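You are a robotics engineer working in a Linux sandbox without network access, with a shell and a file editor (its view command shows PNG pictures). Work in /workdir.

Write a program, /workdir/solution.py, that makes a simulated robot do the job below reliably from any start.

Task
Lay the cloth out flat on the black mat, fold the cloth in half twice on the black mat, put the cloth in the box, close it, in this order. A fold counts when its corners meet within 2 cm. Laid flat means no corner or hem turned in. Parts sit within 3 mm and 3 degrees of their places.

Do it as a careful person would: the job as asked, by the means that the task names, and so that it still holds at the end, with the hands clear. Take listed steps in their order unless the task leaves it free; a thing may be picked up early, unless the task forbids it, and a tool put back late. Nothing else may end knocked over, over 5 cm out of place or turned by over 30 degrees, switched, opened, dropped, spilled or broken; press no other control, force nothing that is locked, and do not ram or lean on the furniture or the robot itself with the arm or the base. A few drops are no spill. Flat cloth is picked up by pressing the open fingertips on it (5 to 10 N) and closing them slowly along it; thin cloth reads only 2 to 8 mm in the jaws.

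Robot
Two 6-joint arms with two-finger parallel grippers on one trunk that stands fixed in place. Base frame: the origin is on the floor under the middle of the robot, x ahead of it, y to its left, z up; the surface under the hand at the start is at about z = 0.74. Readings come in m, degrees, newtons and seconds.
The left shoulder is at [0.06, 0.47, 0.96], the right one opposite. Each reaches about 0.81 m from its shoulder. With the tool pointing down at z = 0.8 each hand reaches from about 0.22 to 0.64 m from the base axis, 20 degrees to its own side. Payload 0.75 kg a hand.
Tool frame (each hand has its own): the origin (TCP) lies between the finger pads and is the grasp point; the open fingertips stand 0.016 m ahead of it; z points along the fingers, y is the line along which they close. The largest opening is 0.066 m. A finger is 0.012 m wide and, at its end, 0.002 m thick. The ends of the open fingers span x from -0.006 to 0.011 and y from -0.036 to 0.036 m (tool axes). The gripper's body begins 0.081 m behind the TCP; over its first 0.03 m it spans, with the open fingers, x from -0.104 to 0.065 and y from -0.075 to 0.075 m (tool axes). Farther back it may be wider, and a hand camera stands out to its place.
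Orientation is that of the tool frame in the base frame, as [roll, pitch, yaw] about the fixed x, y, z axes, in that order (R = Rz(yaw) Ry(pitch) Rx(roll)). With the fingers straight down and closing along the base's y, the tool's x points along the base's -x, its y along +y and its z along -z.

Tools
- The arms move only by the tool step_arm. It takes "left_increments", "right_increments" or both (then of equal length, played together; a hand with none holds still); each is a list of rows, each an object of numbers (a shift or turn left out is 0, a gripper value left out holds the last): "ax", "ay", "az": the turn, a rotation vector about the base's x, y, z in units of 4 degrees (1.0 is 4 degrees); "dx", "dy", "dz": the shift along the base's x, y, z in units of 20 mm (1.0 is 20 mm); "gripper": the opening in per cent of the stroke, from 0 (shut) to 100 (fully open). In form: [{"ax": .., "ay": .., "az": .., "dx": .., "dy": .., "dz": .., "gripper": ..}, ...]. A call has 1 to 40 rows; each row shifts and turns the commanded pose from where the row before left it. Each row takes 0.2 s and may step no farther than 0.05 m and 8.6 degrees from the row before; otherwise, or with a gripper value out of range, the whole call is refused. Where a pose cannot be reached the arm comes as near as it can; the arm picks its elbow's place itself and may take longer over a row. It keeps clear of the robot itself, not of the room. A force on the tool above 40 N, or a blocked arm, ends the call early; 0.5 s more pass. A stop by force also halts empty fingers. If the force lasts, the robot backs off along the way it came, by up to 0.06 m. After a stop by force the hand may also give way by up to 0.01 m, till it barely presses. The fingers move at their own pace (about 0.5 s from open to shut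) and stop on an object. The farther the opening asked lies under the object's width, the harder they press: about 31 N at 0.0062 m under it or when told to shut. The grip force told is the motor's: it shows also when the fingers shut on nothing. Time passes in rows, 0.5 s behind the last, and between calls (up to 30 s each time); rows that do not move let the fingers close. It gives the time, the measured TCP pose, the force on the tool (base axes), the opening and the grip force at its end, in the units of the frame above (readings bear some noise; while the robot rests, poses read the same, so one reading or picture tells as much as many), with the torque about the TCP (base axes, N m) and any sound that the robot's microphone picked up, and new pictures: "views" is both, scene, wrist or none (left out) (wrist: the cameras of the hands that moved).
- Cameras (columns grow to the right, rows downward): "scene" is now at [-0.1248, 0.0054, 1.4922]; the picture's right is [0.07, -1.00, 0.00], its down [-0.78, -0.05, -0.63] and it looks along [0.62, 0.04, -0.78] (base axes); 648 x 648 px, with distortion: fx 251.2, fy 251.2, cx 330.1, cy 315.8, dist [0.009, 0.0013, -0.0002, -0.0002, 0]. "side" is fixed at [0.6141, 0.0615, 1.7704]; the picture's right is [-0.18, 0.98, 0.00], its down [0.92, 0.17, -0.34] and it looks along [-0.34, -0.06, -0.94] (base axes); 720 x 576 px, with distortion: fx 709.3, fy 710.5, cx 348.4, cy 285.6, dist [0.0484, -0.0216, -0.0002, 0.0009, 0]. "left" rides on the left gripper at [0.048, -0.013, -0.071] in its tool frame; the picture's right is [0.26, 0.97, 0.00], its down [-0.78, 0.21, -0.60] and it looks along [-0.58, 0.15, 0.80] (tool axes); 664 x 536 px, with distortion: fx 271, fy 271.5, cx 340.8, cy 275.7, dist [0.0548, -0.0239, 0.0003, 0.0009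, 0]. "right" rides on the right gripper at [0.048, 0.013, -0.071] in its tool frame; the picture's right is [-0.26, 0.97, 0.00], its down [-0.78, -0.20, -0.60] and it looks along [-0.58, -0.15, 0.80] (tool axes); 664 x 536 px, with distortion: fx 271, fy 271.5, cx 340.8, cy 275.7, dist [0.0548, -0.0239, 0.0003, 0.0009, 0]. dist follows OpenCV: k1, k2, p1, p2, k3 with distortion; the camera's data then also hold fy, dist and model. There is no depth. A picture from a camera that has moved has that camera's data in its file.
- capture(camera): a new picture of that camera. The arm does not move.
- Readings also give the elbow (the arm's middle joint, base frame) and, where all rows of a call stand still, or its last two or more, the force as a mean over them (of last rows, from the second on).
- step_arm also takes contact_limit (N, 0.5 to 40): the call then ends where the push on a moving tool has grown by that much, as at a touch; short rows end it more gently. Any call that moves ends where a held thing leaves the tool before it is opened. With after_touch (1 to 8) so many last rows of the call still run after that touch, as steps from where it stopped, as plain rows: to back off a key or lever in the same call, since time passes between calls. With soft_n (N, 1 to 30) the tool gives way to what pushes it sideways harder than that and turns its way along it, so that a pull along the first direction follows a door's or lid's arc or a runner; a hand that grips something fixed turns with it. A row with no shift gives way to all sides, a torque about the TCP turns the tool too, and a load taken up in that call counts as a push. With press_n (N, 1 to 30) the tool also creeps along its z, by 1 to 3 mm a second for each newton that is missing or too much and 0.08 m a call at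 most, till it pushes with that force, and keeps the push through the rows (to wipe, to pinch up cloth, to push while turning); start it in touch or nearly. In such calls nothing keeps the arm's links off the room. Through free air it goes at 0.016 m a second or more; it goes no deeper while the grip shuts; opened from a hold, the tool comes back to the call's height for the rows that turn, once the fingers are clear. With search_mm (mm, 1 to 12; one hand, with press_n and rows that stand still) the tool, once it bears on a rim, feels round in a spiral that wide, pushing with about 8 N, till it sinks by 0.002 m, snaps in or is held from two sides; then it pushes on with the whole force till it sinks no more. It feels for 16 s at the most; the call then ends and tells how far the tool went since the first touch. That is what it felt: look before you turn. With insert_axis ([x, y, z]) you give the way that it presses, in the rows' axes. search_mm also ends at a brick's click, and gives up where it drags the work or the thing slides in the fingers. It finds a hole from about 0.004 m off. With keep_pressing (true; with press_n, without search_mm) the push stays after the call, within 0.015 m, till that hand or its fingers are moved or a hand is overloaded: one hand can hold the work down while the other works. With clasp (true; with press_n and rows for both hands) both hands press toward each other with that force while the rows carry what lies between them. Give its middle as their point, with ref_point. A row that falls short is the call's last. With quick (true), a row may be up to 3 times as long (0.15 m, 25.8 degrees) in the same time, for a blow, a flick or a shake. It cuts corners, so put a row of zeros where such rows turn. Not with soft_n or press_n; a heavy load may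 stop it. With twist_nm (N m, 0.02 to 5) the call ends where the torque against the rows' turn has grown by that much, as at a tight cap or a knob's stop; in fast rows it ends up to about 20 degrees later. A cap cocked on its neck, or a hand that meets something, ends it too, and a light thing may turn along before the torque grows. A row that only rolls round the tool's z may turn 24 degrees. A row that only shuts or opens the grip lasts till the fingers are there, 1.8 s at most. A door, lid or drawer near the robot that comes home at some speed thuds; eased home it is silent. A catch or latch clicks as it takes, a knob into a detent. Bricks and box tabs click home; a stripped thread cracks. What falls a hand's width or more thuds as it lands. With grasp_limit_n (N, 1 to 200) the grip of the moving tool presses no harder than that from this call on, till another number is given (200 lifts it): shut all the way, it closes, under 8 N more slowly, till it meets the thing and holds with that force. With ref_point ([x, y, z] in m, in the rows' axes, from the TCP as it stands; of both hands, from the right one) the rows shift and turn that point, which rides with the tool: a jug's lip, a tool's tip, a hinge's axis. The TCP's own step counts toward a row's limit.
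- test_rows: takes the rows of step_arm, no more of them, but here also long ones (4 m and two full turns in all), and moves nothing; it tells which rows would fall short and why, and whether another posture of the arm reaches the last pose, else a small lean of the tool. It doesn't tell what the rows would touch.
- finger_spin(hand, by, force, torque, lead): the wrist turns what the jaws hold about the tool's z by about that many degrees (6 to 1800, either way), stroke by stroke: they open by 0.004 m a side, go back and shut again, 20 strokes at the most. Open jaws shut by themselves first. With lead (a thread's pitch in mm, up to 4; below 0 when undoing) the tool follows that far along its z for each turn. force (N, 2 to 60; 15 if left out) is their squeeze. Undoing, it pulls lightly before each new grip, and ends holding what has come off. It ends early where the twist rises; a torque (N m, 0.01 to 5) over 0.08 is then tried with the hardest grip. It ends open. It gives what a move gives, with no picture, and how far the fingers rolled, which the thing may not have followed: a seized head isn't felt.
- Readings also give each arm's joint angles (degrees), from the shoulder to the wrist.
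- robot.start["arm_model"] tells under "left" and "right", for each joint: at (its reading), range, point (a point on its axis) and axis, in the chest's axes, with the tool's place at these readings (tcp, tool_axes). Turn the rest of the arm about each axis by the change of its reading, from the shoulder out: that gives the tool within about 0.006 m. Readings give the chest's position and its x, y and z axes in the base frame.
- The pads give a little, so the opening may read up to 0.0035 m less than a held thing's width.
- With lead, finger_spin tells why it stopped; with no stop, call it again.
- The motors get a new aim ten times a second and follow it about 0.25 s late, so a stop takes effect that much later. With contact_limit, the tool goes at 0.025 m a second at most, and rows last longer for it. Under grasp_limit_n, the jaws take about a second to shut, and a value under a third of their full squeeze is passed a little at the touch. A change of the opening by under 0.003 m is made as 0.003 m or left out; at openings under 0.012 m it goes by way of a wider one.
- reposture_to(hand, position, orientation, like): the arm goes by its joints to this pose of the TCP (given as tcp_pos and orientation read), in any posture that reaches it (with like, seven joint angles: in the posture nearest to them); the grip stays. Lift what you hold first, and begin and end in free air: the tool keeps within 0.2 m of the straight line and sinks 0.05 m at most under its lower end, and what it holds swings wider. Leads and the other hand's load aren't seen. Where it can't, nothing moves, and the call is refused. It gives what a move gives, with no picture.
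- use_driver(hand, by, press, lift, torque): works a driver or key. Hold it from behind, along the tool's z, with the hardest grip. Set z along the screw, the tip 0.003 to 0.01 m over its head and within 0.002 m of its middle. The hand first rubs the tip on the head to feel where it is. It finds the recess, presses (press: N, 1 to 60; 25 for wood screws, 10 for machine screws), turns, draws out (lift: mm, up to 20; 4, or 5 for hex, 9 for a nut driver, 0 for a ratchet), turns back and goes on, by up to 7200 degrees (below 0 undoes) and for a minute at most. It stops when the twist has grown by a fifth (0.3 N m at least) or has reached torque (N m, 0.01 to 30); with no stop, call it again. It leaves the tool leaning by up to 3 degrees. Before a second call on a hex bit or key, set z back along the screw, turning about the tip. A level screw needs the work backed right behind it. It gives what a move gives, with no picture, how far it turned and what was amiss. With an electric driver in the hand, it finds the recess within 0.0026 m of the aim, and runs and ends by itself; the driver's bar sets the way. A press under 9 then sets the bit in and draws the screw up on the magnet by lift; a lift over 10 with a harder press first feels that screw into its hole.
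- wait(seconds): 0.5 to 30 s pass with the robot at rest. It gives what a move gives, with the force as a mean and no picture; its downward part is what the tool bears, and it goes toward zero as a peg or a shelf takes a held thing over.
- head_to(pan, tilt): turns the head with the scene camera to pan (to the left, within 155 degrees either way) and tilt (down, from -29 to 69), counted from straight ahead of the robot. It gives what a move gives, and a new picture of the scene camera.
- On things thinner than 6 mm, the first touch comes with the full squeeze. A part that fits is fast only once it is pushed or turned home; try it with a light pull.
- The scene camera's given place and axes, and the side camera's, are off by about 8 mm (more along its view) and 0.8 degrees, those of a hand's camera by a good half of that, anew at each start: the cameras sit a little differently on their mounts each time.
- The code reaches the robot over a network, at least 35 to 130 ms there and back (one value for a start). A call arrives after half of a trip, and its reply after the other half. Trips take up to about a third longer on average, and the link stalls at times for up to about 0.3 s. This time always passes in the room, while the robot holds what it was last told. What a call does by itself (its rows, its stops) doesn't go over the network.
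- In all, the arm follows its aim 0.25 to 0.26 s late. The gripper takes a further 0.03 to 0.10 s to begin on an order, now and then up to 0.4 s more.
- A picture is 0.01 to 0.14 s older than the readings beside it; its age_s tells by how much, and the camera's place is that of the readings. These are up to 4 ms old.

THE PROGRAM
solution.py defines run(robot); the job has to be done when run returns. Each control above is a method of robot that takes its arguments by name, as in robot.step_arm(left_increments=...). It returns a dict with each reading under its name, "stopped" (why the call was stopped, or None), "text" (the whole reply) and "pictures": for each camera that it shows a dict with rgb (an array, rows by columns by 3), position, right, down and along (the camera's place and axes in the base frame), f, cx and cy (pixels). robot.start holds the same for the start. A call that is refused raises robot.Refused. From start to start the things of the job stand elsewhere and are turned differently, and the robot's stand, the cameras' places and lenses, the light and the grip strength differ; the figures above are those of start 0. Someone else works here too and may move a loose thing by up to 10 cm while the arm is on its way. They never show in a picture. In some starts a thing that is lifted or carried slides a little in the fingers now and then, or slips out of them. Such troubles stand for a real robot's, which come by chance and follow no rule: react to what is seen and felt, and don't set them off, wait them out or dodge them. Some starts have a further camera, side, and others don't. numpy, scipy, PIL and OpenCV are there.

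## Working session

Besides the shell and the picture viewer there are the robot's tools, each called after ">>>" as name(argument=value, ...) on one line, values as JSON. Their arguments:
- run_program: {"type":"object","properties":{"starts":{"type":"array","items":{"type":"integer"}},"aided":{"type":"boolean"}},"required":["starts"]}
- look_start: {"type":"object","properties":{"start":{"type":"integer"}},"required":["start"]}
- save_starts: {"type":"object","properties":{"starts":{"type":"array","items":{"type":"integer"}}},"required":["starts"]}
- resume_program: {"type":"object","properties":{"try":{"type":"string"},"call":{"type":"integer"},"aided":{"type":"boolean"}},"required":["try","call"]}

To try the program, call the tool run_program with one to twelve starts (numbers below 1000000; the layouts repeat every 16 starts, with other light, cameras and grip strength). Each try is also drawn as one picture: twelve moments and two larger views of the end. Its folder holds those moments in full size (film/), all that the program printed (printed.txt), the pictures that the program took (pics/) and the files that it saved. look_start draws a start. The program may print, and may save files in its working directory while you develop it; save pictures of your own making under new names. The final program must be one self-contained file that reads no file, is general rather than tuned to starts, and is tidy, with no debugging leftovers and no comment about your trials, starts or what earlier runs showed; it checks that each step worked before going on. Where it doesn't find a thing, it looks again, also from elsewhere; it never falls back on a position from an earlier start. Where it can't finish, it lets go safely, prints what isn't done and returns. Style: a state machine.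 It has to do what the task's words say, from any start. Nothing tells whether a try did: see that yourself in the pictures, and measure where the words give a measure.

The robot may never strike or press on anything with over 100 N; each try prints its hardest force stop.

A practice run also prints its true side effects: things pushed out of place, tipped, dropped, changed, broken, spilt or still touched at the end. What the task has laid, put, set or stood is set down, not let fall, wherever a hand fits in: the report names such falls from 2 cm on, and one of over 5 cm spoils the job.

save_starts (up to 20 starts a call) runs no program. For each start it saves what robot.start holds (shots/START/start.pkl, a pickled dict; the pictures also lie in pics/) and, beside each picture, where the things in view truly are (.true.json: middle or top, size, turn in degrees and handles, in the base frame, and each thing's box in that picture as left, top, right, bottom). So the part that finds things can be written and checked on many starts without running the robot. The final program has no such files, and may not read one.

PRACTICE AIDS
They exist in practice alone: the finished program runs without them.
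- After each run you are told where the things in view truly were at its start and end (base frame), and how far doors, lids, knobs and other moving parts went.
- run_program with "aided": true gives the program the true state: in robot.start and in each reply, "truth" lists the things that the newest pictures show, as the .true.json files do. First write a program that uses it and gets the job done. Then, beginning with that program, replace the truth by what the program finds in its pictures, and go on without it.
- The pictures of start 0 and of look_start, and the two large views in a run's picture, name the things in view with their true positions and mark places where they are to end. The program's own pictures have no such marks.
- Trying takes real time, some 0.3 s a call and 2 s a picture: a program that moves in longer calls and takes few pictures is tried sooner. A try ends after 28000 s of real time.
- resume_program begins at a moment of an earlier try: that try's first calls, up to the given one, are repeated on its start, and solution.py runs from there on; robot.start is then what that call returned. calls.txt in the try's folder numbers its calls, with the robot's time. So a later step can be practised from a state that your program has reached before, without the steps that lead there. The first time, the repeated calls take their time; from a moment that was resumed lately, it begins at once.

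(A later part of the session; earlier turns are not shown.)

>>> run_program(starts=[92,93,94,95,96,97,98,99,100,101,102,103], aided=true)

```text
start 92: the program ran to its end; ended at 1519 s after 737 calls; force stops 0; side effects: none; picture: runs/095_start92/film.png
truly, at the start (base frame, m): cloth middle [0.523, 0.007, 0.763], its own corners [[0.438, 0.077, 0.741], [0.51, -0.01, 0.741], [0.509, -0.085, 0.743], [0.551, 0.115, 0.746]], 19% lying open; black mat top [0.583, -0.02, 0.74], turned -90.0 degrees; box top [0.458, 0.263, 0.744], turned 119.0 degrees; cloth box middle [0.458, 0.263, 0.77], turned 119.0 degrees; box lid middle [0.53, -0.327, 0.759], turned 142.0 degrees
truly, at the end (base frame, m): cloth middle [0.317, -0.007, 0.75], its own corners [[0.441, -0.067, 0.752], [0.302, 0.066, 0.742], [0.387, 0.096, 0.767], [0.255, -0.148, 0.741]], 36% lying open; black mat top [0.583, -0.02, 0.74], turned -90.0 degrees; box top [0.408, 0.384, 0.744], turned 151.0 degrees; cloth box middle [0.408, 0.384, 0.77], turned 151.0 degrees; box lid middle [0.356, -0.471, 0.759], turned -180.0 degrees

start 93: the program ran to its end; ended at 1017 s after 603 calls; force stops 0; side effects: none; picture: runs/095_start93/film.png
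truly, at the start (base frame, m): cloth middle [0.499, -0.037, 0.764], its own corners [[0.409, 0.034, 0.741], [0.478, -0.05, 0.741], [0.505, -0.149, 0.741], [0.538, 0.042, 0.741]], 21% lying open; black mat top [0.533, -0.02, 0.74], turned -90.0 degrees; box top [0.517, 0.269, 0.744], turned -167.0 degrees; cloth box middle [0.517, 0.269, 0.77], turned -167.0 degrees; box lid middle [0.633, -0.274, 0.759], turned 101.0 degrees
truly, at the end (base frame, m): black mat top [0.533, -0.02, 0.74], turned -90.0 degrees; cloth box middle [0.516, 0.27, 0.77], turned -171.0 degrees; box lid middle [0.515, 0.27, 0.81], turned 99.0 degrees
  351 s  unevenness: 1.61, to be done again
  457 s  unevenness: 1.75, to be done again
  655 s  unevenness: 1, good
  706 s  first fold, mm: 6.11, good
  829 s  second fold, mm: 13.6, good
  850 s  layers short of the corner: 1.38, good
  899 s  fold in the box, mm: 13.4, good
 1017 s  The cloth lies folded in the box, and the box is closed.

start 94: the program ran to its end; ended at 1616 s after 1022 calls; force stops 0; side effects: none; picture: runs/095_start94/film.png
truly, at the start (base frame, m): cloth middle [0.495, -0.039, 0.762], its own corners [[0.399, 0.024, 0.741], [0.472, -0.065, 0.741], [0.528, -0.14, 0.775], [0.517, 0.042, 0.741]], 28% lying open; black mat top [0.483, -0.02, 0.74], turned -90.0 degrees; box top [0.548, 0.22, 0.744], turned -100.0 degrees; cloth box middle [0.548, 0.22, 0.77], turned -100.0 degrees; box lid middle [0.342, -0.361, 0.759], turned -68.0 degrees
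truly, at the end (base frame, m): cloth middle [0.371, 0.01, 0.744], its own corners [[0.448, 0.065, 0.757], [0.459, 0.06, 0.742], [0.458, 0.074, 0.747], [0.443, 0.087, 0.741]], 27% lying open; black mat top [0.483, -0.02, 0.74], turned -90.0 degrees; box top [0.402, 0.386, 0.744], turned -105.0 degrees; cloth box middle [0.402, 0.386, 0.77], turned -105.0 degrees; box lid middle [0.35, -0.467, 0.759], turned -90.0 degrees
  342 s  unevenness: 1.81, to be done again
  448 s  unevenness: 0.778, good
  492 s  first fold, mm: 6, good
  611 s  second fold, mm: 31.9, to be done again
  836 s  unevenness: 0.468, good
  881 s  first fold, mm: 3.81, good
 1006 s  second fold, mm: 24.2, to be done again
 1359 s  unevenness: 1.29, to be done again
 1455 s  unevenness: 0.433, good
 1494 s  first fold, mm: 3.55, good
 1616 s  second fold, mm: 33.1, to be done again

start 95: the program ran to its end; ended at 1531 s after 966 calls; force stops 0; side effects: none; picture: runs/095_start95/film.png
truly, at the start (base frame, m): cloth middle [0.48, -0.114, 0.761], its own corners [[0.397, -0.029, 0.741], [0.457, -0.128, 0.741], [0.476, -0.209, 0.741], [0.56, -0.027, 0.741]], 29% lying open; black mat top [0.533, -0.02, 0.74], turned -90.0 degrees; box top [0.533, 0.288, 0.744], turned -71.0 degrees; cloth box middle [0.533, 0.288, 0.77], turned -71.0 degrees; box lid middle [0.378, -0.357, 0.759], turned -40.0 degrees
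truly, at the end (base frame, m): cloth middle [0.408, -0.023, 0.742], its own corners [[0.567, -0.171, 0.746], [0.26, -0.177, 0.752], [0.248, 0.128, 0.745], [0.555, 0.133, 0.749]], 99% lying open; black mat top [0.533, -0.02, 0.74], turned -90.0 degrees; box top [0.416, 0.381, 0.744], turned -101.0 degrees; cloth box middle [0.416, 0.381, 0.77], turned -101.0 degrees; box lid middle [0.352, -0.474, 0.759], turned 0.0 degrees; swabs carton middle [0.773, 0.433, 0.845], turned -92.0 degrees; polish carton middle [0.773, 0.427, 0.775], turned -90.0 degrees
  382 s  unevenness: 1.07, to be done again
  665 s  unevenness: 1.24, to be done again
  764 s  unevenness: 1.01, to be done again
  860 s  unevenness: 0.815, good
  908 s  first fold, mm: 2.98, good
 1044 s  second fold, mm: inf, to be done again
 1250 s  unevenness: 1.16, to be done again
 1493 s  unevenness: 1.23, to be done again

start 96: the program ran to its end; ended at 1588 s after 1026 calls; force stops 0; side effects: none; picture: runs/095_start96/film.png
truly, at the start (base frame, m): cloth middle [0.454, 0.008, 0.764], its own corners [[0.368, 0.081, 0.741], [0.45, -0.004, 0.741], [0.454, -0.095, 0.751], [0.493, 0.087, 0.741]], 21% lying open; black mat top [0.483, 0.03, 0.74], turned -90.0 degrees; box top [0.416, 0.294, 0.744], turned -4.0 degrees; cloth box middle [0.416, 0.294, 0.77], turned -4.0 degrees; box lid middle [0.383, -0.254, 0.759], turned 94.0 degrees
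truly, at the end (base frame, m): cloth middle [0.385, -0.045, 0.745], its own corners [[0.306, 0.092, 0.744], [0.316, -0.19, 0.741], [0.324, -0.189, 0.753], [0.311, 0.082, 0.756]], 45% lying open; black mat top [0.483, 0.03, 0.74], turned -90.0 degrees; box top [0.405, 0.388, 0.744], turned -13.0 degrees; cloth box middle [0.405, 0.388, 0.77], turned -13.0 degrees; box lid middle [0.358, -0.468, 0.759], turned 89.0 degrees
  421 s  unevenness: 1.23, to be done again
  521 s  unevenness: 0.774, good
  561 s  first fold, mm: 5.53, good
  674 s  second fold, mm: 6.68, good
  694 s  layers short of the corner: 0.906, good
  753 s  fold in the box, mm: 38.8, to be done again
 1006 s  unevenness: 1.78, to be done again
 1107 s  unevenness: 1.59, to be done again
 1214 s  unevenness: 1.48, to be done again
 1324 s  unevenness: 1.32, to be done again
 1425 s  unevenness: 0.918, good
 1466 s  first fold, mm: 5.45, good
 1587 s  second fold, mm: inf, to be done again

start 97: the program ran to its end; ended at 1511 s after 910 calls; force stops 0; side effects: none; picture: runs/095_start97/film.png
truly, at the start (base frame, m): cloth middle [0.428, 0.006, 0.763], its own corners [[0.342, 0.072, 0.741], [0.4, -0.017, 0.741], [0.429, -0.097, 0.741], [0.507, 0.082, 0.741]], 20% lying open; black mat top [0.483, 0.03, 0.74], turned -90.0 degrees; box top [0.466, 0.338, 0.744], turned 126.0 degrees; cloth box middle [0.466, 0.338, 0.77], turned 126.0 degrees; box lid middle [0.364, -0.271, 0.759], turned 175.0 degrees; swabs carton middle [0.723, 0.483, 0.845], turned -92.0 degrees
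truly, at the end (base frame, m): cloth middle [0.443, -0.014, 0.742], its own corners [[0.279, 0.135, 0.742], [0.591, 0.147, 0.746], [0.608, -0.161, 0.751], [0.305, -0.164, 0.757]], 99% lying open; black mat top [0.483, 0.03, 0.74], turned -90.0 degrees; box top [0.409, 0.386, 0.744], turned 151.0 degrees; cloth box middle [0.409, 0.386, 0.77], turned 151.0 degrees; box lid middle [0.365, -0.468, 0.759], turned 180.0 degrees; swabs carton middle [0.723, 0.483, 0.845], turned -92.0 degrees; polish carton middle [0.723, 0.477, 0.775], turned -90.0 degrees
  332 s  unevenness: 0.99, good
  379 s  first fold, mm: 46.3, to be done again
  583 s  unevenness: 1.56, to be done again
  693 s  unevenness: 0.598, good
  732 s  first fold, mm: 0, good
  845 s  second fold, mm: 28.6, to be done again
 1224 s  unevenness: 1.69, to be done again
 1324 s  unevenness: 1.24, to be done again
 1424 s  unevenness: 1.82, to be done again

start 98: the program ran to its end; ended at 1509 s after 889 calls; force stops 0; side effects: none; picture: runs/095_start98/film.png
truly, at the start (base frame, m): cloth middle [0.479, -0.072, 0.762], its own corners [[0.406, 0.023, 0.741], [0.457, -0.075, 0.741], [0.454, -0.16, 0.751], [0.57, -0.007, 0.741]], 27% lying open; black mat top [0.483, -0.02, 0.74], turned -90.0 degrees; box top [0.41, 0.277, 0.744], turned -42.0 degrees; cloth box middle [0.41, 0.277, 0.77], turned -42.0 degrees; box lid middle [0.352, -0.35, 0.759], turned -7.0 degrees
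truly, at the end (base frame, m): cloth middle [0.411, -0.024, 0.743], its own corners [[0.553, -0.195, 0.749], [0.561, 0.112, 0.742], [0.272, 0.117, 0.766], [0.26, -0.142, 0.741]], 91% lying open; black mat top [0.483, -0.02, 0.74], turned -90.0 degrees; box top [0.41, 0.38, 0.744], turned -27.0 degrees; cloth box middle [0.41, 0.38, 0.77], turned -27.0 degrees; box lid middle [0.36, -0.473, 0.759], turned -1.0 degrees
  307 s  unevenness: 0.585, good
  351 s  first fold, mm: 3.51, good
  469 s  second fold, mm: 14.4, good
  488 s  layers short of the corner: 1.14, good
  537 s  fold in the box, mm: 48.9, to be done again
  862 s  unevenness: 0.579, good
  905 s  first fold, mm: 4.76, good
 1019 s  second fold, mm: 11.7, good
 1039 s  layers short of the corner: 1.76, to be done again

start 99: the program ran to its end; ended at 1505 s after 907 calls; force stops 0; side effects: none; picture: runs/095_start99/film.png
truly, at the start (base frame, m): cloth middle [0.488, -0.063, 0.765], its own corners [[0.409, 0.015, 0.741], [0.475, -0.07, 0.741], [0.469, -0.171, 0.741], [0.588, 0.008, 0.741]], 22% lying open; black mat top [0.533, -0.02, 0.74], turned -90.0 degrees; box top [0.421, 0.308, 0.744], turned -88.0 degrees; cloth box middle [0.421, 0.308, 0.77], turned -88.0 degrees; box lid middle [0.482, -0.359, 0.759], turned -97.0 degrees
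truly, at the end (base frame, m): cloth middle [0.359, -0.016, 0.743], its own corners [[0.5, -0.174, 0.741], [0.496, 0.136, 0.741], [0.306, 0.138, 0.756], [0.309, -0.158, 0.75]], 78% lying open; black mat top [0.533, -0.02, 0.74], turned -90.0 degrees; box top [0.412, 0.384, 0.744], turned -103.0 degrees; cloth box middle [0.412, 0.384, 0.77], turned -103.0 degrees; box lid middle [0.356, -0.472, 0.759], turned -90.0 degrees
  281 s  unevenness: 1.07, to be done again
  429 s  unevenness: 0.561, good
  471 s  first fold, mm: 6.87, good
  585 s  second fold, mm: inf, to be done again
 1018 s  unevenness: 1.55, to be done again
 1120 s  unevenness: 0.922, good
 1165 s  first fold, mm: 3.88, good
 1283 s  second fold, mm: 7.78, good
 1304 s  layers short of the corner: 1.12, good
 1359 s  fold in the box, mm: 38.1, to be done again

start 100: the program ran to its end; ended at 1528 s after 986 calls; force stops 1, the hardest at 40 N; side effects: none; picture: runs/095_start100/film.png
truly, at the start (base frame, m): cloth middle [0.455, -0.025, 0.768], its own corners [[0.396, 0.062, 0.741], [0.44, -0.027, 0.741], [0.417, -0.122, 0.741], [0.533, 0.056, 0.75]], 18% lying open; black mat top [0.483, 0.03, 0.74], turned -90.0 degrees; box top [0.463, 0.39, 0.744], turned -78.0 degrees; cloth box middle [0.463, 0.39, 0.77], turned -78.0 degrees; box lid middle [0.455, -0.331, 0.759], turned 24.0 degrees
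truly, at the end (base frame, m): cloth middle [0.459, -0.003, 0.742], its own corners [[0.618, -0.157, 0.745], [0.314, -0.153, 0.758], [0.305, 0.149, 0.751], [0.605, 0.146, 0.757]], 99% lying open; black mat top [0.483, 0.03, 0.74], turned -90.0 degrees; box top [0.418, 0.391, 0.744], turned -101.0 degrees; cloth box middle [0.418, 0.391, 0.77], turned -101.0 degrees; box lid middle [0.365, -0.47, 0.759], turned 0.0 degrees; swabs carton middle [0.723, 0.483, 0.845], turned -92.0 degrees; polish carton middle [0.723, 0.477, 0.775], turned -90.0 degrees
  368 s  unevenness: 1.53, to be done again
  471 s  unevenness: 0.646, good
  516 s  first fold, mm: 6.31, good
  630 s  second fold, mm: inf, to be done again
  639 s  first fold, mm: inf, to be done again
  802 s  unevenness: 0.867, good
  847 s  first fold, mm: 3.01, good
  967 s  second fold, mm: 44.8, to be done again
 1225 s  unevenness: 1.54, to be done again
 1326 s  unevenness: 1.69, to be done again
 1433 s  unevenness: 1.71, to be done again

start 101: the program ran to its end; ended at 1871 s after 1150 calls; force stops 0; side effects: none; picture: runs/095_start101/film.png
truly, at the start (base frame, m): cloth middle [0.526, 0.017, 0.761], its own corners [[0.444, 0.099, 0.741], [0.504, -0.003, 0.741], [0.536, -0.06, 0.77], [0.565, 0.101, 0.741]], 25% lying open; black mat top [0.533, 0.03, 0.74], turned -90.0 degrees; box top [0.509, 0.264, 0.744], turned 47.0 degrees; cloth box middle [0.509, 0.264, 0.77], turned 47.0 degrees; box lid middle [0.595, -0.219, 0.759], turned -91.0 degrees
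truly, at the end (base frame, m): black mat top [0.533, 0.03, 0.74], turned -90.0 degrees; cloth box middle [0.481, 0.276, 0.77], turned 51.0 degrees; box lid middle [0.48, 0.276, 0.81], turned -129.0 degrees
  391 s  unevenness: 1.13, to be done again
  504 s  unevenness: 0.831, good
  550 s  first fold, mm: 0.727, good
  681 s  second fold, mm: inf, to be done again
 1381 s  unevenness: 1.19, to be done again
 1491 s  unevenness: 0.813, good
 1541 s  first fold, mm: 2.28, good
 1674 s  second fold, mm: 15, good
 1697 s  layers short of the corner: 1.15, good
 1748 s  fold in the box, mm: 14.5, good
 1871 s  The cloth lies folded in the box, and the box is closed.

start 102: the program ran to its end; ended at 1585 s after 1012 calls; force stops 0; side effects: none; picture: runs/095_start102/film.png
truly, at the start (base frame, m): cloth middle [0.406, -0.037, 0.765], its own corners [[0.328, 0.036, 0.741], [0.4, -0.056, 0.741], [0.419, -0.141, 0.741], [0.401, 0.059, 0.749]], 19% lying open; black mat top [0.533, -0.02, 0.74], turned -90.0 degrees; box top [0.395, 0.281, 0.744], turned 45.0 degrees; cloth box middle [0.395, 0.281, 0.77], turned 45.0 degrees; box lid middle [0.475, -0.324, 0.759], turned -81.0 degrees
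truly, at the end (base frame, m): cloth middle [0.429, 0.019, 0.76], its own corners [[0.381, -0.009, 0.742], [0.503, 0.049, 0.741], [0.464, -0.094, 0.753], [0.358, 0.014, 0.751]], 23% lying open; black mat top [0.533, -0.02, 0.74], turned -90.0 degrees; box top [0.406, 0.382, 0.744], turned 62.0 degrees; cloth box middle [0.406, 0.382, 0.77], turned 62.0 degrees; box lid middle [0.353, -0.472, 0.759], turned -91.0 degrees; swabs carton middle [0.773, 0.433, 0.845], turned -92.0 degrees
  377 s  unevenness: 0.859, good
  420 s  first fold, mm: 5.81, good
  537 s  second fold, mm: 27.9, to be done again
  810 s  unevenness: 0.571, good
  851 s  first fold, mm: 8.82, good
  969 s  second fold, mm: 48.8, to be done again
 1281 s  unevenness: 0.759, good
 1326 s  first fold, mm: 7.99, good
 1424 s  Trouble at 'fold_twice': an arm fell short of its way
 1445 s  second fold, mm: 9.89, good
 1467 s  layers short of the corner: 0.685, good
 1549 s  fold in the box, mm: 31.6, to be done again

start 103: the program ran to its end; ended at 1502 s after 976 calls; force stops 0; side effects: none; picture: runs/095_start103/film.png
truly, at the start (base frame, m): cloth middle [0.44, -0.002, 0.765], its own corners [[0.339, 0.046, 0.741], [0.424, -0.017, 0.741], [0.452, -0.08, 0.758], [0.436, 0.087, 0.741]], 22% lying open; black mat top [0.483, -0.02, 0.74], turned -90.0 degrees; box top [0.452, 0.231, 0.744], turned 157.0 degrees; cloth box middle [0.452, 0.231, 0.77], turned 157.0 degrees; box lid middle [0.443, -0.403, 0.759], turned -180.0 degrees
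truly, at the end (base frame, m): cloth middle [0.486, -0.04, 0.749], its own corners [[0.395, -0.061, 0.772], [0.46, 0.105, 0.752], [0.419, 0.091, 0.742], [0.382, -0.129, 0.741]], 43% lying open; black mat top [0.483, -0.02, 0.74], turned -90.0 degrees; box top [0.411, 0.383, 0.744], turned 157.0 degrees; cloth box middle [0.411, 0.383, 0.77], turned 157.0 degrees; box lid middle [0.355, -0.47, 0.759], turned 179.0 degrees; swabs carton middle [0.723, 0.433, 0.845], turned -92.0 degrees; polish carton middle [0.723, 0.427, 0.775], turned -90.0 degrees
  408 s  unevenness: 1.57, to be done again
  512 s  unevenness: 0.848, good
  587 s  first fold, mm: inf, to be done again
  752 s  unevenness: 1.23, to be done again
  855 s  unevenness: 1.15, to be done again
  956 s  unevenness: 1, to be done again
 1060 s  unevenness: 1.07, to be done again
 1179 s  unevenness: 1.05, good
 1218 s  first fold, mm: 13.5, good
 1293 s  second fold, mm: inf, to be done again
 1302 s  first fold, mm: 6.68, good
 1447 s  second fold, mm: 64.5, to be done again
```

```bash
cd /workdir && python3 dev/pk.py 095 | cut -c1-200; diff old/src_v11/h_fold.py src/h_fold.py | head -120
```

```text
00 strip L t-b (1,1,4) R (-2,6,11) | 1 0.0026 8.9 0.004 right: 0.0, 6 right: 0.0, 6 right: 0.0, 6 hang 0.0024, 0.0022 hz [41. 40. 39. 41.]
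      Lb(2,140,1) Lt(-4,138,6) Rb(-0,-140,1) Rt(3,-137,12) max 280 PACKET inf  [284. 149. 310. 164.] skew 2
00 strip L t-b (1,1,1) R (4,5,15) | 1 0.0028 9.5 0.0034 right: 0.0022, 6 hang 0.0032, 0.002 hz [23. 48. 22. 43.]
      Lb(15,-10,2) Lt(-7,10,6) Rb(12,-1,4) Rt(-19,-1,1) max 35 PACKET 45  [158. 161. 162. 182.] skew 1
01 strip L t-b (-4,4,3) R (-5,7,10) | 1 0.0024 10.7 0.0032 right: 0.0, 6 right: 0.0, 6 right: 0.0004, 6 hang 0.002, 0.0024 hz [45. 43. 41. 46.]
      Lb(-1,134,1) Lt(-3,136,5) Rb(2,-142,3) Rt(2,-127,13) max 278 PACKET inf  [277. 155. 280. 156.] skew 1
01 strip L t-b (1,2,2) R (0,4,11) | 1 0.0032 9.0 0.004 right: 0.002, 6 hang 0.0036, 0.002 hz [31. 38. 29. 37.]
      Lb(3,-4,1) Lt(0,2,8) Rb(1,-2,1) Rt(-4,4,1) max 10 PACKET 15   THICK 2.85 [153. 149. 156. 167.] skew 4
02 strip L t-b (-12,-5,5) R (1,4,8) | 1 0.002 9.4 0.0031 right: 0.0017, 6 hang 0.0027, 0.0 hz [41. 59. 45. 55.]
      Lb(8,-3,8) Lt(-10,11,10) Rb(5,-2,4) Rt(-4,-5,1) max 23 PACKET 28  [147. 144. 171. 167.] skew 4
02 strip L t-b (-1,6,6) R (-1,8,6) | 1 0.002 11.5 0.0058 right: 0.0054, 6 hang 0.0031, 0.0017 hz [27. 20. 24. 49.]
      Lb(6,-4,1) Lt(12,-6,11) Rb(4,-5,1) Rt(-22,13,7) max 39 PACKET 49  [147. 150. 177. 176.] skew 1
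02 strip L t-b (0,3,6) R (11,0,2) | 1 0.0017 10.2 0.0034 right: 0.0058, 6 hang 0.0031, 0.002 hz [27. 34. 29. 27.]
      Lb(2,5,4) Lt(-3,-2,16) Rb(-3,-2,2) Rt(3,-2,3) max 15 PACKET 10   THICK 3.31 [162. 159. 155. 164.] skew 2
03 strip L t-b (-11,-8,10) R (0,-1,12) | 1 0.0 9.4 0.0 hang 0.002, 0.002 hz [44. 41. 40. 40.]
      Lb(13,154,1) Lt(6,142,11) Rb(-11,-147,1) Rt(-8,-150,13) max 305 PACKET inf  [304. 155. 314. 164.] skew 1
03 strip L t-b (-7,-13,10) R (3,-3,12) | 1 0.002 10.1 0.0036 right: 0.0, 6 right: 0.0, 6 right: 0.0016, 6 hang 0.0036, 0.0012 hz [11. 40. 17. 36.]
      Lb(11,11,1) Lt(-15,17,11) Rb(13,-25,3) Rt(-10,-2,1) max 51 PACKET 65  [152. 179. 186. 162.] skew 2
93 strip L t-b (-10,0,10) R (1,0,12) | 1 0.0024 10.5 0.0054 right: 0.002, 6 hang 0.0036, 0.002 hz [30. 38. 26. 33.]
      Lb(4,-5,12) Lt(2,3,22) Rb(5,7,1) Rt(-10,-5,4) max 23 PACKET 14   THICK 2.62 [146. 153. 164. 164.] skew 1
94 strip L t-b (-1,5,6) R (1,8,14) | 1 0.0027 9.8 0.0038 right: 0.0019, 0 hang 0.0032, 0.0019 hz [29. 40. 23. 31.]
      Lb(6,-15,3) Lt(-4,-6,18) Rb(2,10,9) Rt(-3,12,1) max 29 PACKET 32  [148. 158. 175. 164.] skew 1
94 strip L t-b (-1,1,8) R (-3,2,3) | 1 0.0027 11.2 0.0032 right: 0.0022, 0 hang 0.0032, 0.0022 hz [21. 34. 25. 28.]
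      Lb(7,-4,2) Lt(-3,5,16) Rb(0,-1,2) Rt(-4,1,1) max 19 PACKET 24  [156. 140. 162. 171.] skew 2
94 strip L t-b (-2,-2,9) R (1,6,14) | 1 0.0024 12.9 0.0027 right: 0.0024, 0 hang 0.0024, 0.0022 hz [23. 33. 22. 33.]
      Lb(7,-12,2) Lt(-4,-7,17) Rb(6,2,7) Rt(-9,15,1) max 31 PACKET 33  [156. 160. 175. 166.] skew 1
95 strip L t-b (-4,0,4) R (4,-5,0) | 1 0.0027 5.7 0.0107 right: 0.0, 0 right: 0.0015, 2 hang 0.01, 0.0015 hz [ 1. 29. 28.  1.]
      Lb(22,-87,19) Lt(-13,41,13) Rb(-22,83,9) Rt(14,-37,1) max 176 PACKET inf  [277. 213. 194. 212.] skew 9
96 strip L t-b (2,-9,16) R (-2,0,1) | 1 0.0022 9.9 0.0035 right: 0.0057, 6 hang 0.0035, 0.0019 hz [29. 34. 32. 33.]
      Lb(3,4,4) Lt(-4,-5,21) Rb(5,-0,3) Rt(-3,2,1) max 21 PACKET 7   THICK 3.09 [158. 157. 161. 162.] skew 1
96 strip L t-b (-1,-8,13) R (-5,1,9) | 1 0.0022 8.5 0.0043 right: 0.0, 6 right: 0.0, 6 right: 0.0, 6 hang 0.0027, 0.0022 hz [38. 42. 44. 37.]
      Lb(-8,143,4) Lt(-3,133,16) Rb(2,-139,1) Rt(10,-138,13) max 282 PACKET inf  [286. 156. 280. 153.] skew 1
97 strip L t-b (2,-6,18) R (2,6,12) | 1 0.0022 10.6 0.0042 right: 0.0017, 6 hang 0.0039, 0.0017 hz [27. 43. 23. 35.]
      Lb(7,-10,3) Lt(-12,6,17) Rb(6,1,1) Rt(-2,4,1) max 29 PACKET 29  [156. 157. 164. 173.] skew 5
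98 strip L t-b (-4,-1,1) R (-2,-5,15) | 1 0.0023 10.1 0.0033 right: 0.0023, 6 hang 0.0033, 0.002 hz [22. 31. 26. 29.]
      Lb(4,-2,6) Lt(-0,2,7) Rb(3,-2,4) Rt(-6,3,1) max 12 PACKET 14   THICK 2.86 [157. 153. 162. 166.] skew 6
98 strip L t-b (-3,-6,6) R (-4,0,14) | 1 0.0026 10.5 0.0036 right: 0.0046, 0 hang 0.0033, 0.0043 hz [33. 40. 26. 36.]
      Lb(4,-1,16) Lt(-4,-4,23) Rb(5,-4,11) Rt(-5,7,1) max 25 PACKET 12   THICK 2.24 [158. 152. 161. 165.] skew 8
99 strip L t-b (-2,0,10) R (2,-4,0) | 1 0.0026 12.3 0.002 right: 0.0, 6 right: 0.0, 6 right: 0.0, 6 hang 0.002, 0.0022 hz [39. 38. 37. 36.]
      Lb(0,135,1) Lt(3,133,10) Rb(0,-127,4) Rt(-3,-141,4) max 276 PACKET inf  [282. 158. 263. 146.] skew 5
99 strip L t-b (-1,8,1) R (0,4,19) | 1 0.0018 9.3 0.0035 right: 0.0055, 6 hang 0.0033, 0.0018 hz [38. 25. 29. 37.]
      Lb(-6,-5,11) Lt(5,-0,17) Rb(3,1,14) Rt(-2,5,1) max 18 PACKET 8   THICK 2.88 [163. 157. 159. 159.] skew 9
7,10d6
<     HANG = 0.92               # height of the fingertips while the halves hang free
<     OPENING = 0.052
<     LEAN = 16                 # of the fingers that take two hems at once
<     PUSH, INSET, BACK, CREST = 0.026, 0.007, 0.010, 0.010
12,16c8,22
<     DESCENT = ((0.005, 0.891), (0.125, 0.860), (0.215, 0.79), (0.24, 0.765), (0.25, 0.753))       # distance gone and height
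<     TRAIL = 38.0
<     FOLD_BITE = (0.002, 0.042)
<     EAR = -25.0
<     STOW_WAY = ((-0.14, 1.04), (-0.14, 0.975), (-0.06, 0.93), (0.0, 0.88), (0.05, 0.82), (0.075, 0.785), (0.09, 0.765))
---
>     HANG = 0.92               # height of the fingertips while the halves hang free
>     DESCENT = ((0.005, 0.891), (0.122, 0.860), (0.208, 0.79), (0.232, 0.765), (0.24, 0.753))       # distance gone and height
>     FIRST, SECOND = np.array([0.215, -0.05]), np.array([0.56, 0.0])         # where each fold is hung before it is laid down
>     TRAIL = 38.0              # tilt of the fingers at the end of the second fold
>     OPENING, LEAN = 0.052, 16                   # of the fingers that take two hems at once
>     PUSH, BACK = 0.026, 0.010                   # how far they push the upper hem away, and draw it back
>     INSET, CREST = 0.007, 0.010                 # how far in they pinch the lower hem, and how high they take its ridge
>     FOLD_BITE = (0.002, 0.042)                  # on a folded edge: how far in, and how wide
>     EAR_TILT, EAR_BACK, EAR_HEIGHT = 25.0, 0.011, 0.016        # how the corner to be taken again is bent up
>     TAIL = 0.17               # from the held corner to the point about which the folded cloth swings
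>     SWING = ((0.0, 0.165, 0.785), (0.08, 0.163, 0.80), (0.26, 0.168, 0.80), (0.45, 0.173, 0.80),
>              (0.63, 0.172, 0.82), (0.82, 0.168, 0.84), (1.0, 0.172, 0.84))      # share of the swing, reach and height
>     WAY_IN = 115.0            # heading of the box's diagonal along which the cloth is drawn in
>     ENTRY = ((-0.094, -0.02, 0.835, 0.0), (-0.03, 0.008, 0.83, 0.1), (0.044, 0.012, 0.825, 0.5),
>              (0.086, 0.0, 0.81, 0.9), (0.082, 0.0, 0.765, 1.0))                 # along that diagonal, beside it, height and share of the turn
19a26,31
>         self.tail = None          # a point near the four free corners of the folded cloth
>         self.ear = np.zeros(2)  #dev
> 
>     def apex(self, square):
>         """Which corner of the folded cloth is the one where both folds cross."""
>         return (int(np.linalg.norm(square.corners - self.tail, axis=1).argmin()) + 2) % 4
45c57
<         grips = self.room.together(*[self.room.grips(side, middles[side] - SIGN[side] * line * 0.010, heading(across(line)), self.OPENING)
---
>         grips = self.room.together(*[self.room.grips(side, middles[side] - SIGN[side] * line * 0.010, heading(across(line)), 0.046)
51c63
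<             self.lay(np.array([0.208, -0.05]), direction(0.0))
---
>             self.lay(self.FIRST, direction(0.0))
98c110
<         """Feels how many layers lie a little way in from this corner, and a little farther."""
---
>         """Feels how many layers lie a little way in from this corner."""
103c115
<         mat, *heights = (self.feel(corner - out * inset, R, within) for inset, within in ((-0.008, 0.004), (0.018, 0.002), (0.030, 0.003)))
---
>         mat, top = (self.feel(corner - out * inset, R, within) for inset, within in ((-0.008, 0.004), (0.018, 0.002)))
105,106c117,118
<         log('  THICK', ((np.array(heights) - mat) / self.LAYER).round(2))  #dev
<         return [round((height - mat) / self.LAYER) for height in heights]
---
>         log('  THICK %.2f' % ((top - mat) / self.LAYER)); JOB.truth('felt')  #dev
>         return (top - mat) / self.LAYER
168a181
>         self.tail = self.SECOND + np.array([-0.35, 0.25]) * CLOTH
172c185
<             self.lay(np.array([0.56, 0.0]), direction(180.0), self.TRAIL)
---
>             self.lay(self.SECOND, direction(180.0), self.TRAIL)
181,182c194,195
<         tip = at_height(hands.tip("right"), TABLE + 0.007) - [0.003, 0.0, 0.0]
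<         hands.carry({"right": [(tip, hands.closing("right"), np.array([0.0, -self.EAR, 0.0]))]})
---
>         tip, tilt = hands.tip("right")[:2] - [self.EAR_BACK, 0.0], np.array([0.0, self.EAR_TILT, 0.0])
>         hands.carry({"right": [(at_height(tip, TABLE + height), hands.closing("right"), tilt) for height in (self.EAR_HEIGHT, 0.007)]})
185c198
<         self.ear = hands.tip("right")[:2]
---
>         self.ear = hands.tip("right")[:2]  #dev
188,201c201,218
<     def way_in(self, into, out):
<         """Poses that draw the hanging cloth along a diagonal of the box, so that it trails and comes to lie straight."""
<         hands, box = self.hands, self.room.places["box"]
<         here, first = hands.tip("left")[:2], hands.closing("left")
<         last = first + wrap(heading(into) - heading(out))
<         way = [(at_height(here - out * back, z), first) for back, z in ((0.005, 0.80), (0.05, 0.90), (0.10, 0.98), (0.10, 1.04))]
<         way += [(at_height(box[:2] + into * gone, z), last) for gone, z in self.STOW_WAY]
<         return hands.plan({"left": way}, 0.014, without=("inside",))
< 
<     def stow(self, square):
<         """Takes the folded cloth by the corner where both folds cross and lays it in the box; False if it was not picked up."""
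<         hands, box = self.hands, self.room.places["box"]
<         out = square.outward[1]
<         grips = self.room.grips("left", square.corners[1] - out * 0.017, heading(across(out)), 0.056)
---
>     def take_apex(self, square, k):
>         """The left hand takes the corner where both folds cross: by its ear, else with a pinch. True if it holds it."""
>         hands, corner = self.hands, square.corners[k]
>         spine, inward = (unit(square.corners[(k + way) % 4] - corner) for way in (-1, 1))
>         log('  EAROFF', ((self.ear - corner) @ np.c_[spine, inward] * 1000).round())  #dev
>         self.rig.park(["right"])
>         for along in (0.013, 0.019):
>             for grip in self.room.grips("left", corner + inward * 0.015 + spine * along, heading(inward), 0.036, height=TABLE + 0.005)[:1]:
>                 grip.pose = with_tip(tip_of(grip.pose), turn(at_height(spine, 0.0) * -10.0) @ grip.pose[1])
>                 hands.approach([grip])
>                 self.rig.settle({"left": grip.pose}, step=0.008)
>                 hands.shut(["left"], 0.0)
>                 hands.keep_going({"left": [raised(hands.pose("left"), 0.012)]}, step=0.01)
>                 log('  TAKEN', self.rig.arms['left'].opening)  #dev
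>                 if hands.holds("left"):
>                     return True
>                 hands.let_go(["left"])
>         grips = self.room.grips("left", corner - square.outward[k] * 0.017, heading(across(square.outward[k])), 0.056)[:1]
204,223c221,243
<         self.rig.park(["right"])
<         hands.approach(grips[:1])
<         if not hands.pinch(grips[:1], tries=2):
<             hands.let_go(["left"])
<             return False
<         JOB.truth('taken %s' % self.rig.arms['left'].opening); JOB.wide('left', 'taken')  #dev
<         for into in sorted((direction(box[2] + 45.0 + 90.0 * k) for k in range(4)), key=lambda into: -into @ out):
<             try:
<                 route = self.way_in(into, out)
<             except Trouble:
<                 continue
<             log('  INTO', heading(into), heading(out))  #dev
<             for gone, z in self.STOW_WAY[1:2]:  #dev
```

```bash
cd /workdir && diff runs/093_start80/solution.py runs/095_start92/solution.py | grep -v "^---" | cut -c1-210 | head -130
```

```text
869a870,873
>     def doubled(self):
>         """Whether the cloth seems to lie folded in half, across or on a diagonal."""
>         return 0.43 < self.area / CLOTH ** 2 < 0.55 and self.area > 0.88 * ConvexHull(self.rim).volume
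> 
905c909
<             found.append(Tip(self.rim[i], -direction(inward[i]), doubt))
>             found.append(Tip(self.rim[i], -direction(inward[i]), wide[i], doubt))
967,968c971,972
<     def __init__(self, point, outward, doubt):
<         self.point, self.outward, self.doubt = point, outward, doubt
>     def __init__(self, point, outward, angle, doubt):
>         self.point, self.outward, self.angle, self.doubt = point, outward, angle, doubt
1098c1102
<         """The spots (x, y) of the box's floor that cloth covers, and how much cloth shows at or beyond its rim (square metres)."""
>         """The spots (x, y) of the box's floor that cloth covers, how much cloth shows at or beyond its rim (square metres), and its outline."""
1113,1114c1117,1119
<         JOB.box_shot(views); o_ = Outline(views, 0.006); o_.area > 0.003 and log('INBOX %.0f' % (1000 * Square(o_).packet_error()))  #dev
<         return points[shown(TABLE + 0.008) & (radius < BOX_HALF)], cell ** 2 * (shown(TABLE + BOX_HEIGHT) & (radius > BOX_HALF - 0.007)).sum()
>         JOB.box_shot(views)  #dev
>         over_rim = cell ** 2 * (shown(TABLE + BOX_HEIGHT) & (radius > BOX_HALF - 0.007)).sum()
>         return points[shown(TABLE + 0.008) & (radius < BOX_HALF)], over_rim, Outline(views, 0.006)
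1128c1133
<         for ahead in (-reach - 0.02, reach - 0.02) if norm(high - low) > 0.26 or rough.area < 0.02 else (-0.05,):
>         for ahead in (-reach - 0.02, reach - 0.02):
1483c1488
<                 self.rig.go({side: end}, step=0.006, contact=True)
>                 self.rig.go({side: raised(end, 0.002)}, step=0.004, contact=True)
1518a1524
>     INNER = (0.050, 0.040)        # both fingers rest on the cloth and take its top layer alone
1536c1542,1544
<         grips = [{side: self.corner_grips(side, tip, bite) for side in SIDES} for tip in tips]
>         layered = outline.doubled() and not self.missed
>         grips = [{side: self.corner_grips(side, tip, self.INNER if layered and tip.angle > 70.0 else bite) for side in SIDES} for tip in tips]
>         log('  DOUBLED', layered, [round(tip.angle) for tip in tips])  #dev
1617c1625
<         tips = {side: Tip(outline.nearest(square.corners[k]), square.outward[k], 0.0) for side, k in zip(SIDES, corners)}
>         tips = {side: Tip(outline.nearest(square.corners[k]), square.outward[k], 90.0, 0.0) for side, k in zip(SIDES, corners)}
1644,1647d1651
<     HANG = 0.92               # height of the fingertips while the halves hang free
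<     OPENING = 0.052
<     LEAN = 16                 # of the fingers that take two hems at once
<     PUSH, INSET, BACK, CREST = 0.026, 0.007, 0.010, 0.010
1649,1652c1653,1661
<     DESCENT = ((0.005, 0.891), (0.125, 0.860), (0.215, 0.79), (0.24, 0.765), (0.25, 0.753))       # distance gone and height
<     TRAIL = 38.0
<     FOLD_BITE = (0.002, 0.042)
<     EAR = -25.0
>     HANG = 0.92               # height of the fingertips while the halves hang free
>     DESCENT = ((0.005, 0.891), (0.122, 0.860), (0.208, 0.79), (0.232, 0.765), (0.24, 0.753))       # distance gone and height
>     FIRST, SECOND = np.array([0.215, -0.05]), np.array([0.56, 0.0])         # where each fold is hung before it is laid down
>     TRAIL = 38.0              # tilt of the fingers at the end of the second fold
>     OPENING, LEAN = 0.052, 16                   # of the fingers that take two hems at once
>     PUSH, BACK = 0.026, 0.010                   # how far they push the upper hem away, and draw it back
>     INSET, CREST = 0.007, 0.010                 # how far in they pinch the lower hem, and how high they take its ridge
>     FOLD_BITE = (0.002, 0.042)                  # on a folded edge: how far in, and how wide
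>     EAR_TILT, EAR_BACK, EAR_HEIGHT = 25.0, 0.011, 0.016        # how the corner to be taken again is bent up
1658c1667
<              (0.091, 0.0, 0.81, 0.9), (0.087, 0.0, 0.765, 1.0))                 # along that diagonal, beside it, height and share of the turn
>              (0.086, 0.0, 0.81, 0.9), (0.082, 0.0, 0.765, 1.0))                 # along that diagonal, beside it, height and share of the turn
1699c1708
<             self.lay(np.array([0.208, -0.05]), direction(0.0))
>             self.lay(self.FIRST, direction(0.0))
1753c1762
<         log('  THICK %.2f' % ((top - mat) / self.LAYER))  #dev
>         log('  THICK %.2f' % ((top - mat) / self.LAYER)); JOB.truth('felt')  #dev
1817c1826
<         self.tail = np.array([0.45, 0.08])
>         self.tail = self.SECOND + np.array([-0.35, 0.25]) * CLOTH
1821c1830
<             self.lay(np.array([0.56, 0.0]), direction(180.0), self.TRAIL)
>             self.lay(self.SECOND, direction(180.0), self.TRAIL)
1830,1831c1839,1840
<         tip = at_height(hands.tip("right"), TABLE + 0.007) - [0.003, 0.0, 0.0]
<         hands.carry({"right": [(tip, hands.closing("right"), np.array([0.0, -self.EAR, 0.0]))]})
>         tip, tilt = hands.tip("right")[:2] - [self.EAR_BACK, 0.0], np.array([0.0, self.EAR_TILT, 0.0])
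>         hands.carry({"right": [(at_height(tip, TABLE + height), hands.closing("right"), tilt) for height in (self.EAR_HEIGHT, 0.007)]})
1873,1874c1882,1883
<             entering = [(at_height(box[:2] + direction(into) * gone - across(direction(into)) * wide * bend / 40.0, z), first + swing + bend * t)
<                         for gone, wide, z, t in self.ENTRY]
>             entering = [(at_height(box[:2] + direction(into) * gone + across(direction(into)) * (0.009 * t - wide * bend / 40.0), z),
>                          first + swing + bend * t) for gone, wide, z, t in self.ENTRY]
1906,1913c1915,1922
<         "spread": (0, 40, "spread"),
<         "iron": (0, 16, "spread"),
<         "fold_once": (1, 8, "spread"),
<         "check_strip": (1, 24, "check_strip"),
<         "fold_twice": (2, 8, "check_packet"),
<         "check_packet": (2, 16, "check_packet"),
<         "stow": (3, 10, "check_stowed"),
<         "check_stowed": (3, 10, "check_stowed"),
>         "spread": (0, 130, "spread"),
>         "iron": (0, 36, "spread"),
>         "fold_once": (1, 16, "spread"),
>         "check_strip": (1, 36, "check_strip"),
>         "fold_twice": (2, 20, "check_packet"),
>         "check_packet": (2, 30, "check_packet"),
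>         "stow": (3, 14, "check_stowed"),
>         "check_stowed": (3, 24, "check_stowed"),
1918a1928,1934
>     CHECKS = {                # measure: its limit, failures in a row before that widens, and by what share it does each time
>         "unevenness": (1.0, 3, 0.06),
>         "first fold, mm": (16.0, 1, 0.15),
>         "second fold, mm": (24.0, 4, 0.05),
>         "layers short of the corner": (1.7, 0, 0.1),
>         "fold in the box, mm": (26.0, 1, 0.15),
>     }
1928a1945
>         self.failures = dict.fromkeys(self.CHECKS, 0)
1940c1957
<                 print("Gave up at '%s'. Not done: %s." % (state, ", ".join(self.STEPS[done:])))
>                 self.say("Gave up at '%s'. Not done: %s." % (state, ", ".join(self.STEPS[done:])))
1945,1946c1962
<                 print("Trouble at '%s': %s" % (state, trouble))
<                 log('TROUBLE', state, trouble)  #dev
>                 self.say("Trouble at '%s': %s" % (state, trouble))
1950c1966,1978
<         print("The cloth lies folded in the box, and the box is closed.")
>         self.say("The cloth lies folded in the box, and the box is closed.")
> 
>     def say(self, text):
>         print("%5.0f s  %s" % (self.rig.reply["time"], text))
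>         log('SAY', text)  #dev
> 
>     def passes(self, measure, value):
>         """Whether a measure is within its limit. That widens a little while the step keeps failing, since the measures err too."""
>         limit, grace, growth = self.CHECKS[measure]
>         good = value < limit * min(1.5, 1.0 + growth * max(0, self.failures[measure] - grace))
>         self.failures[measure] = 0 if good else self.failures[measure] + 1
>         self.say("%s: %.3g, %s" % (measure, value, "good" if good else "to be done again"))
```

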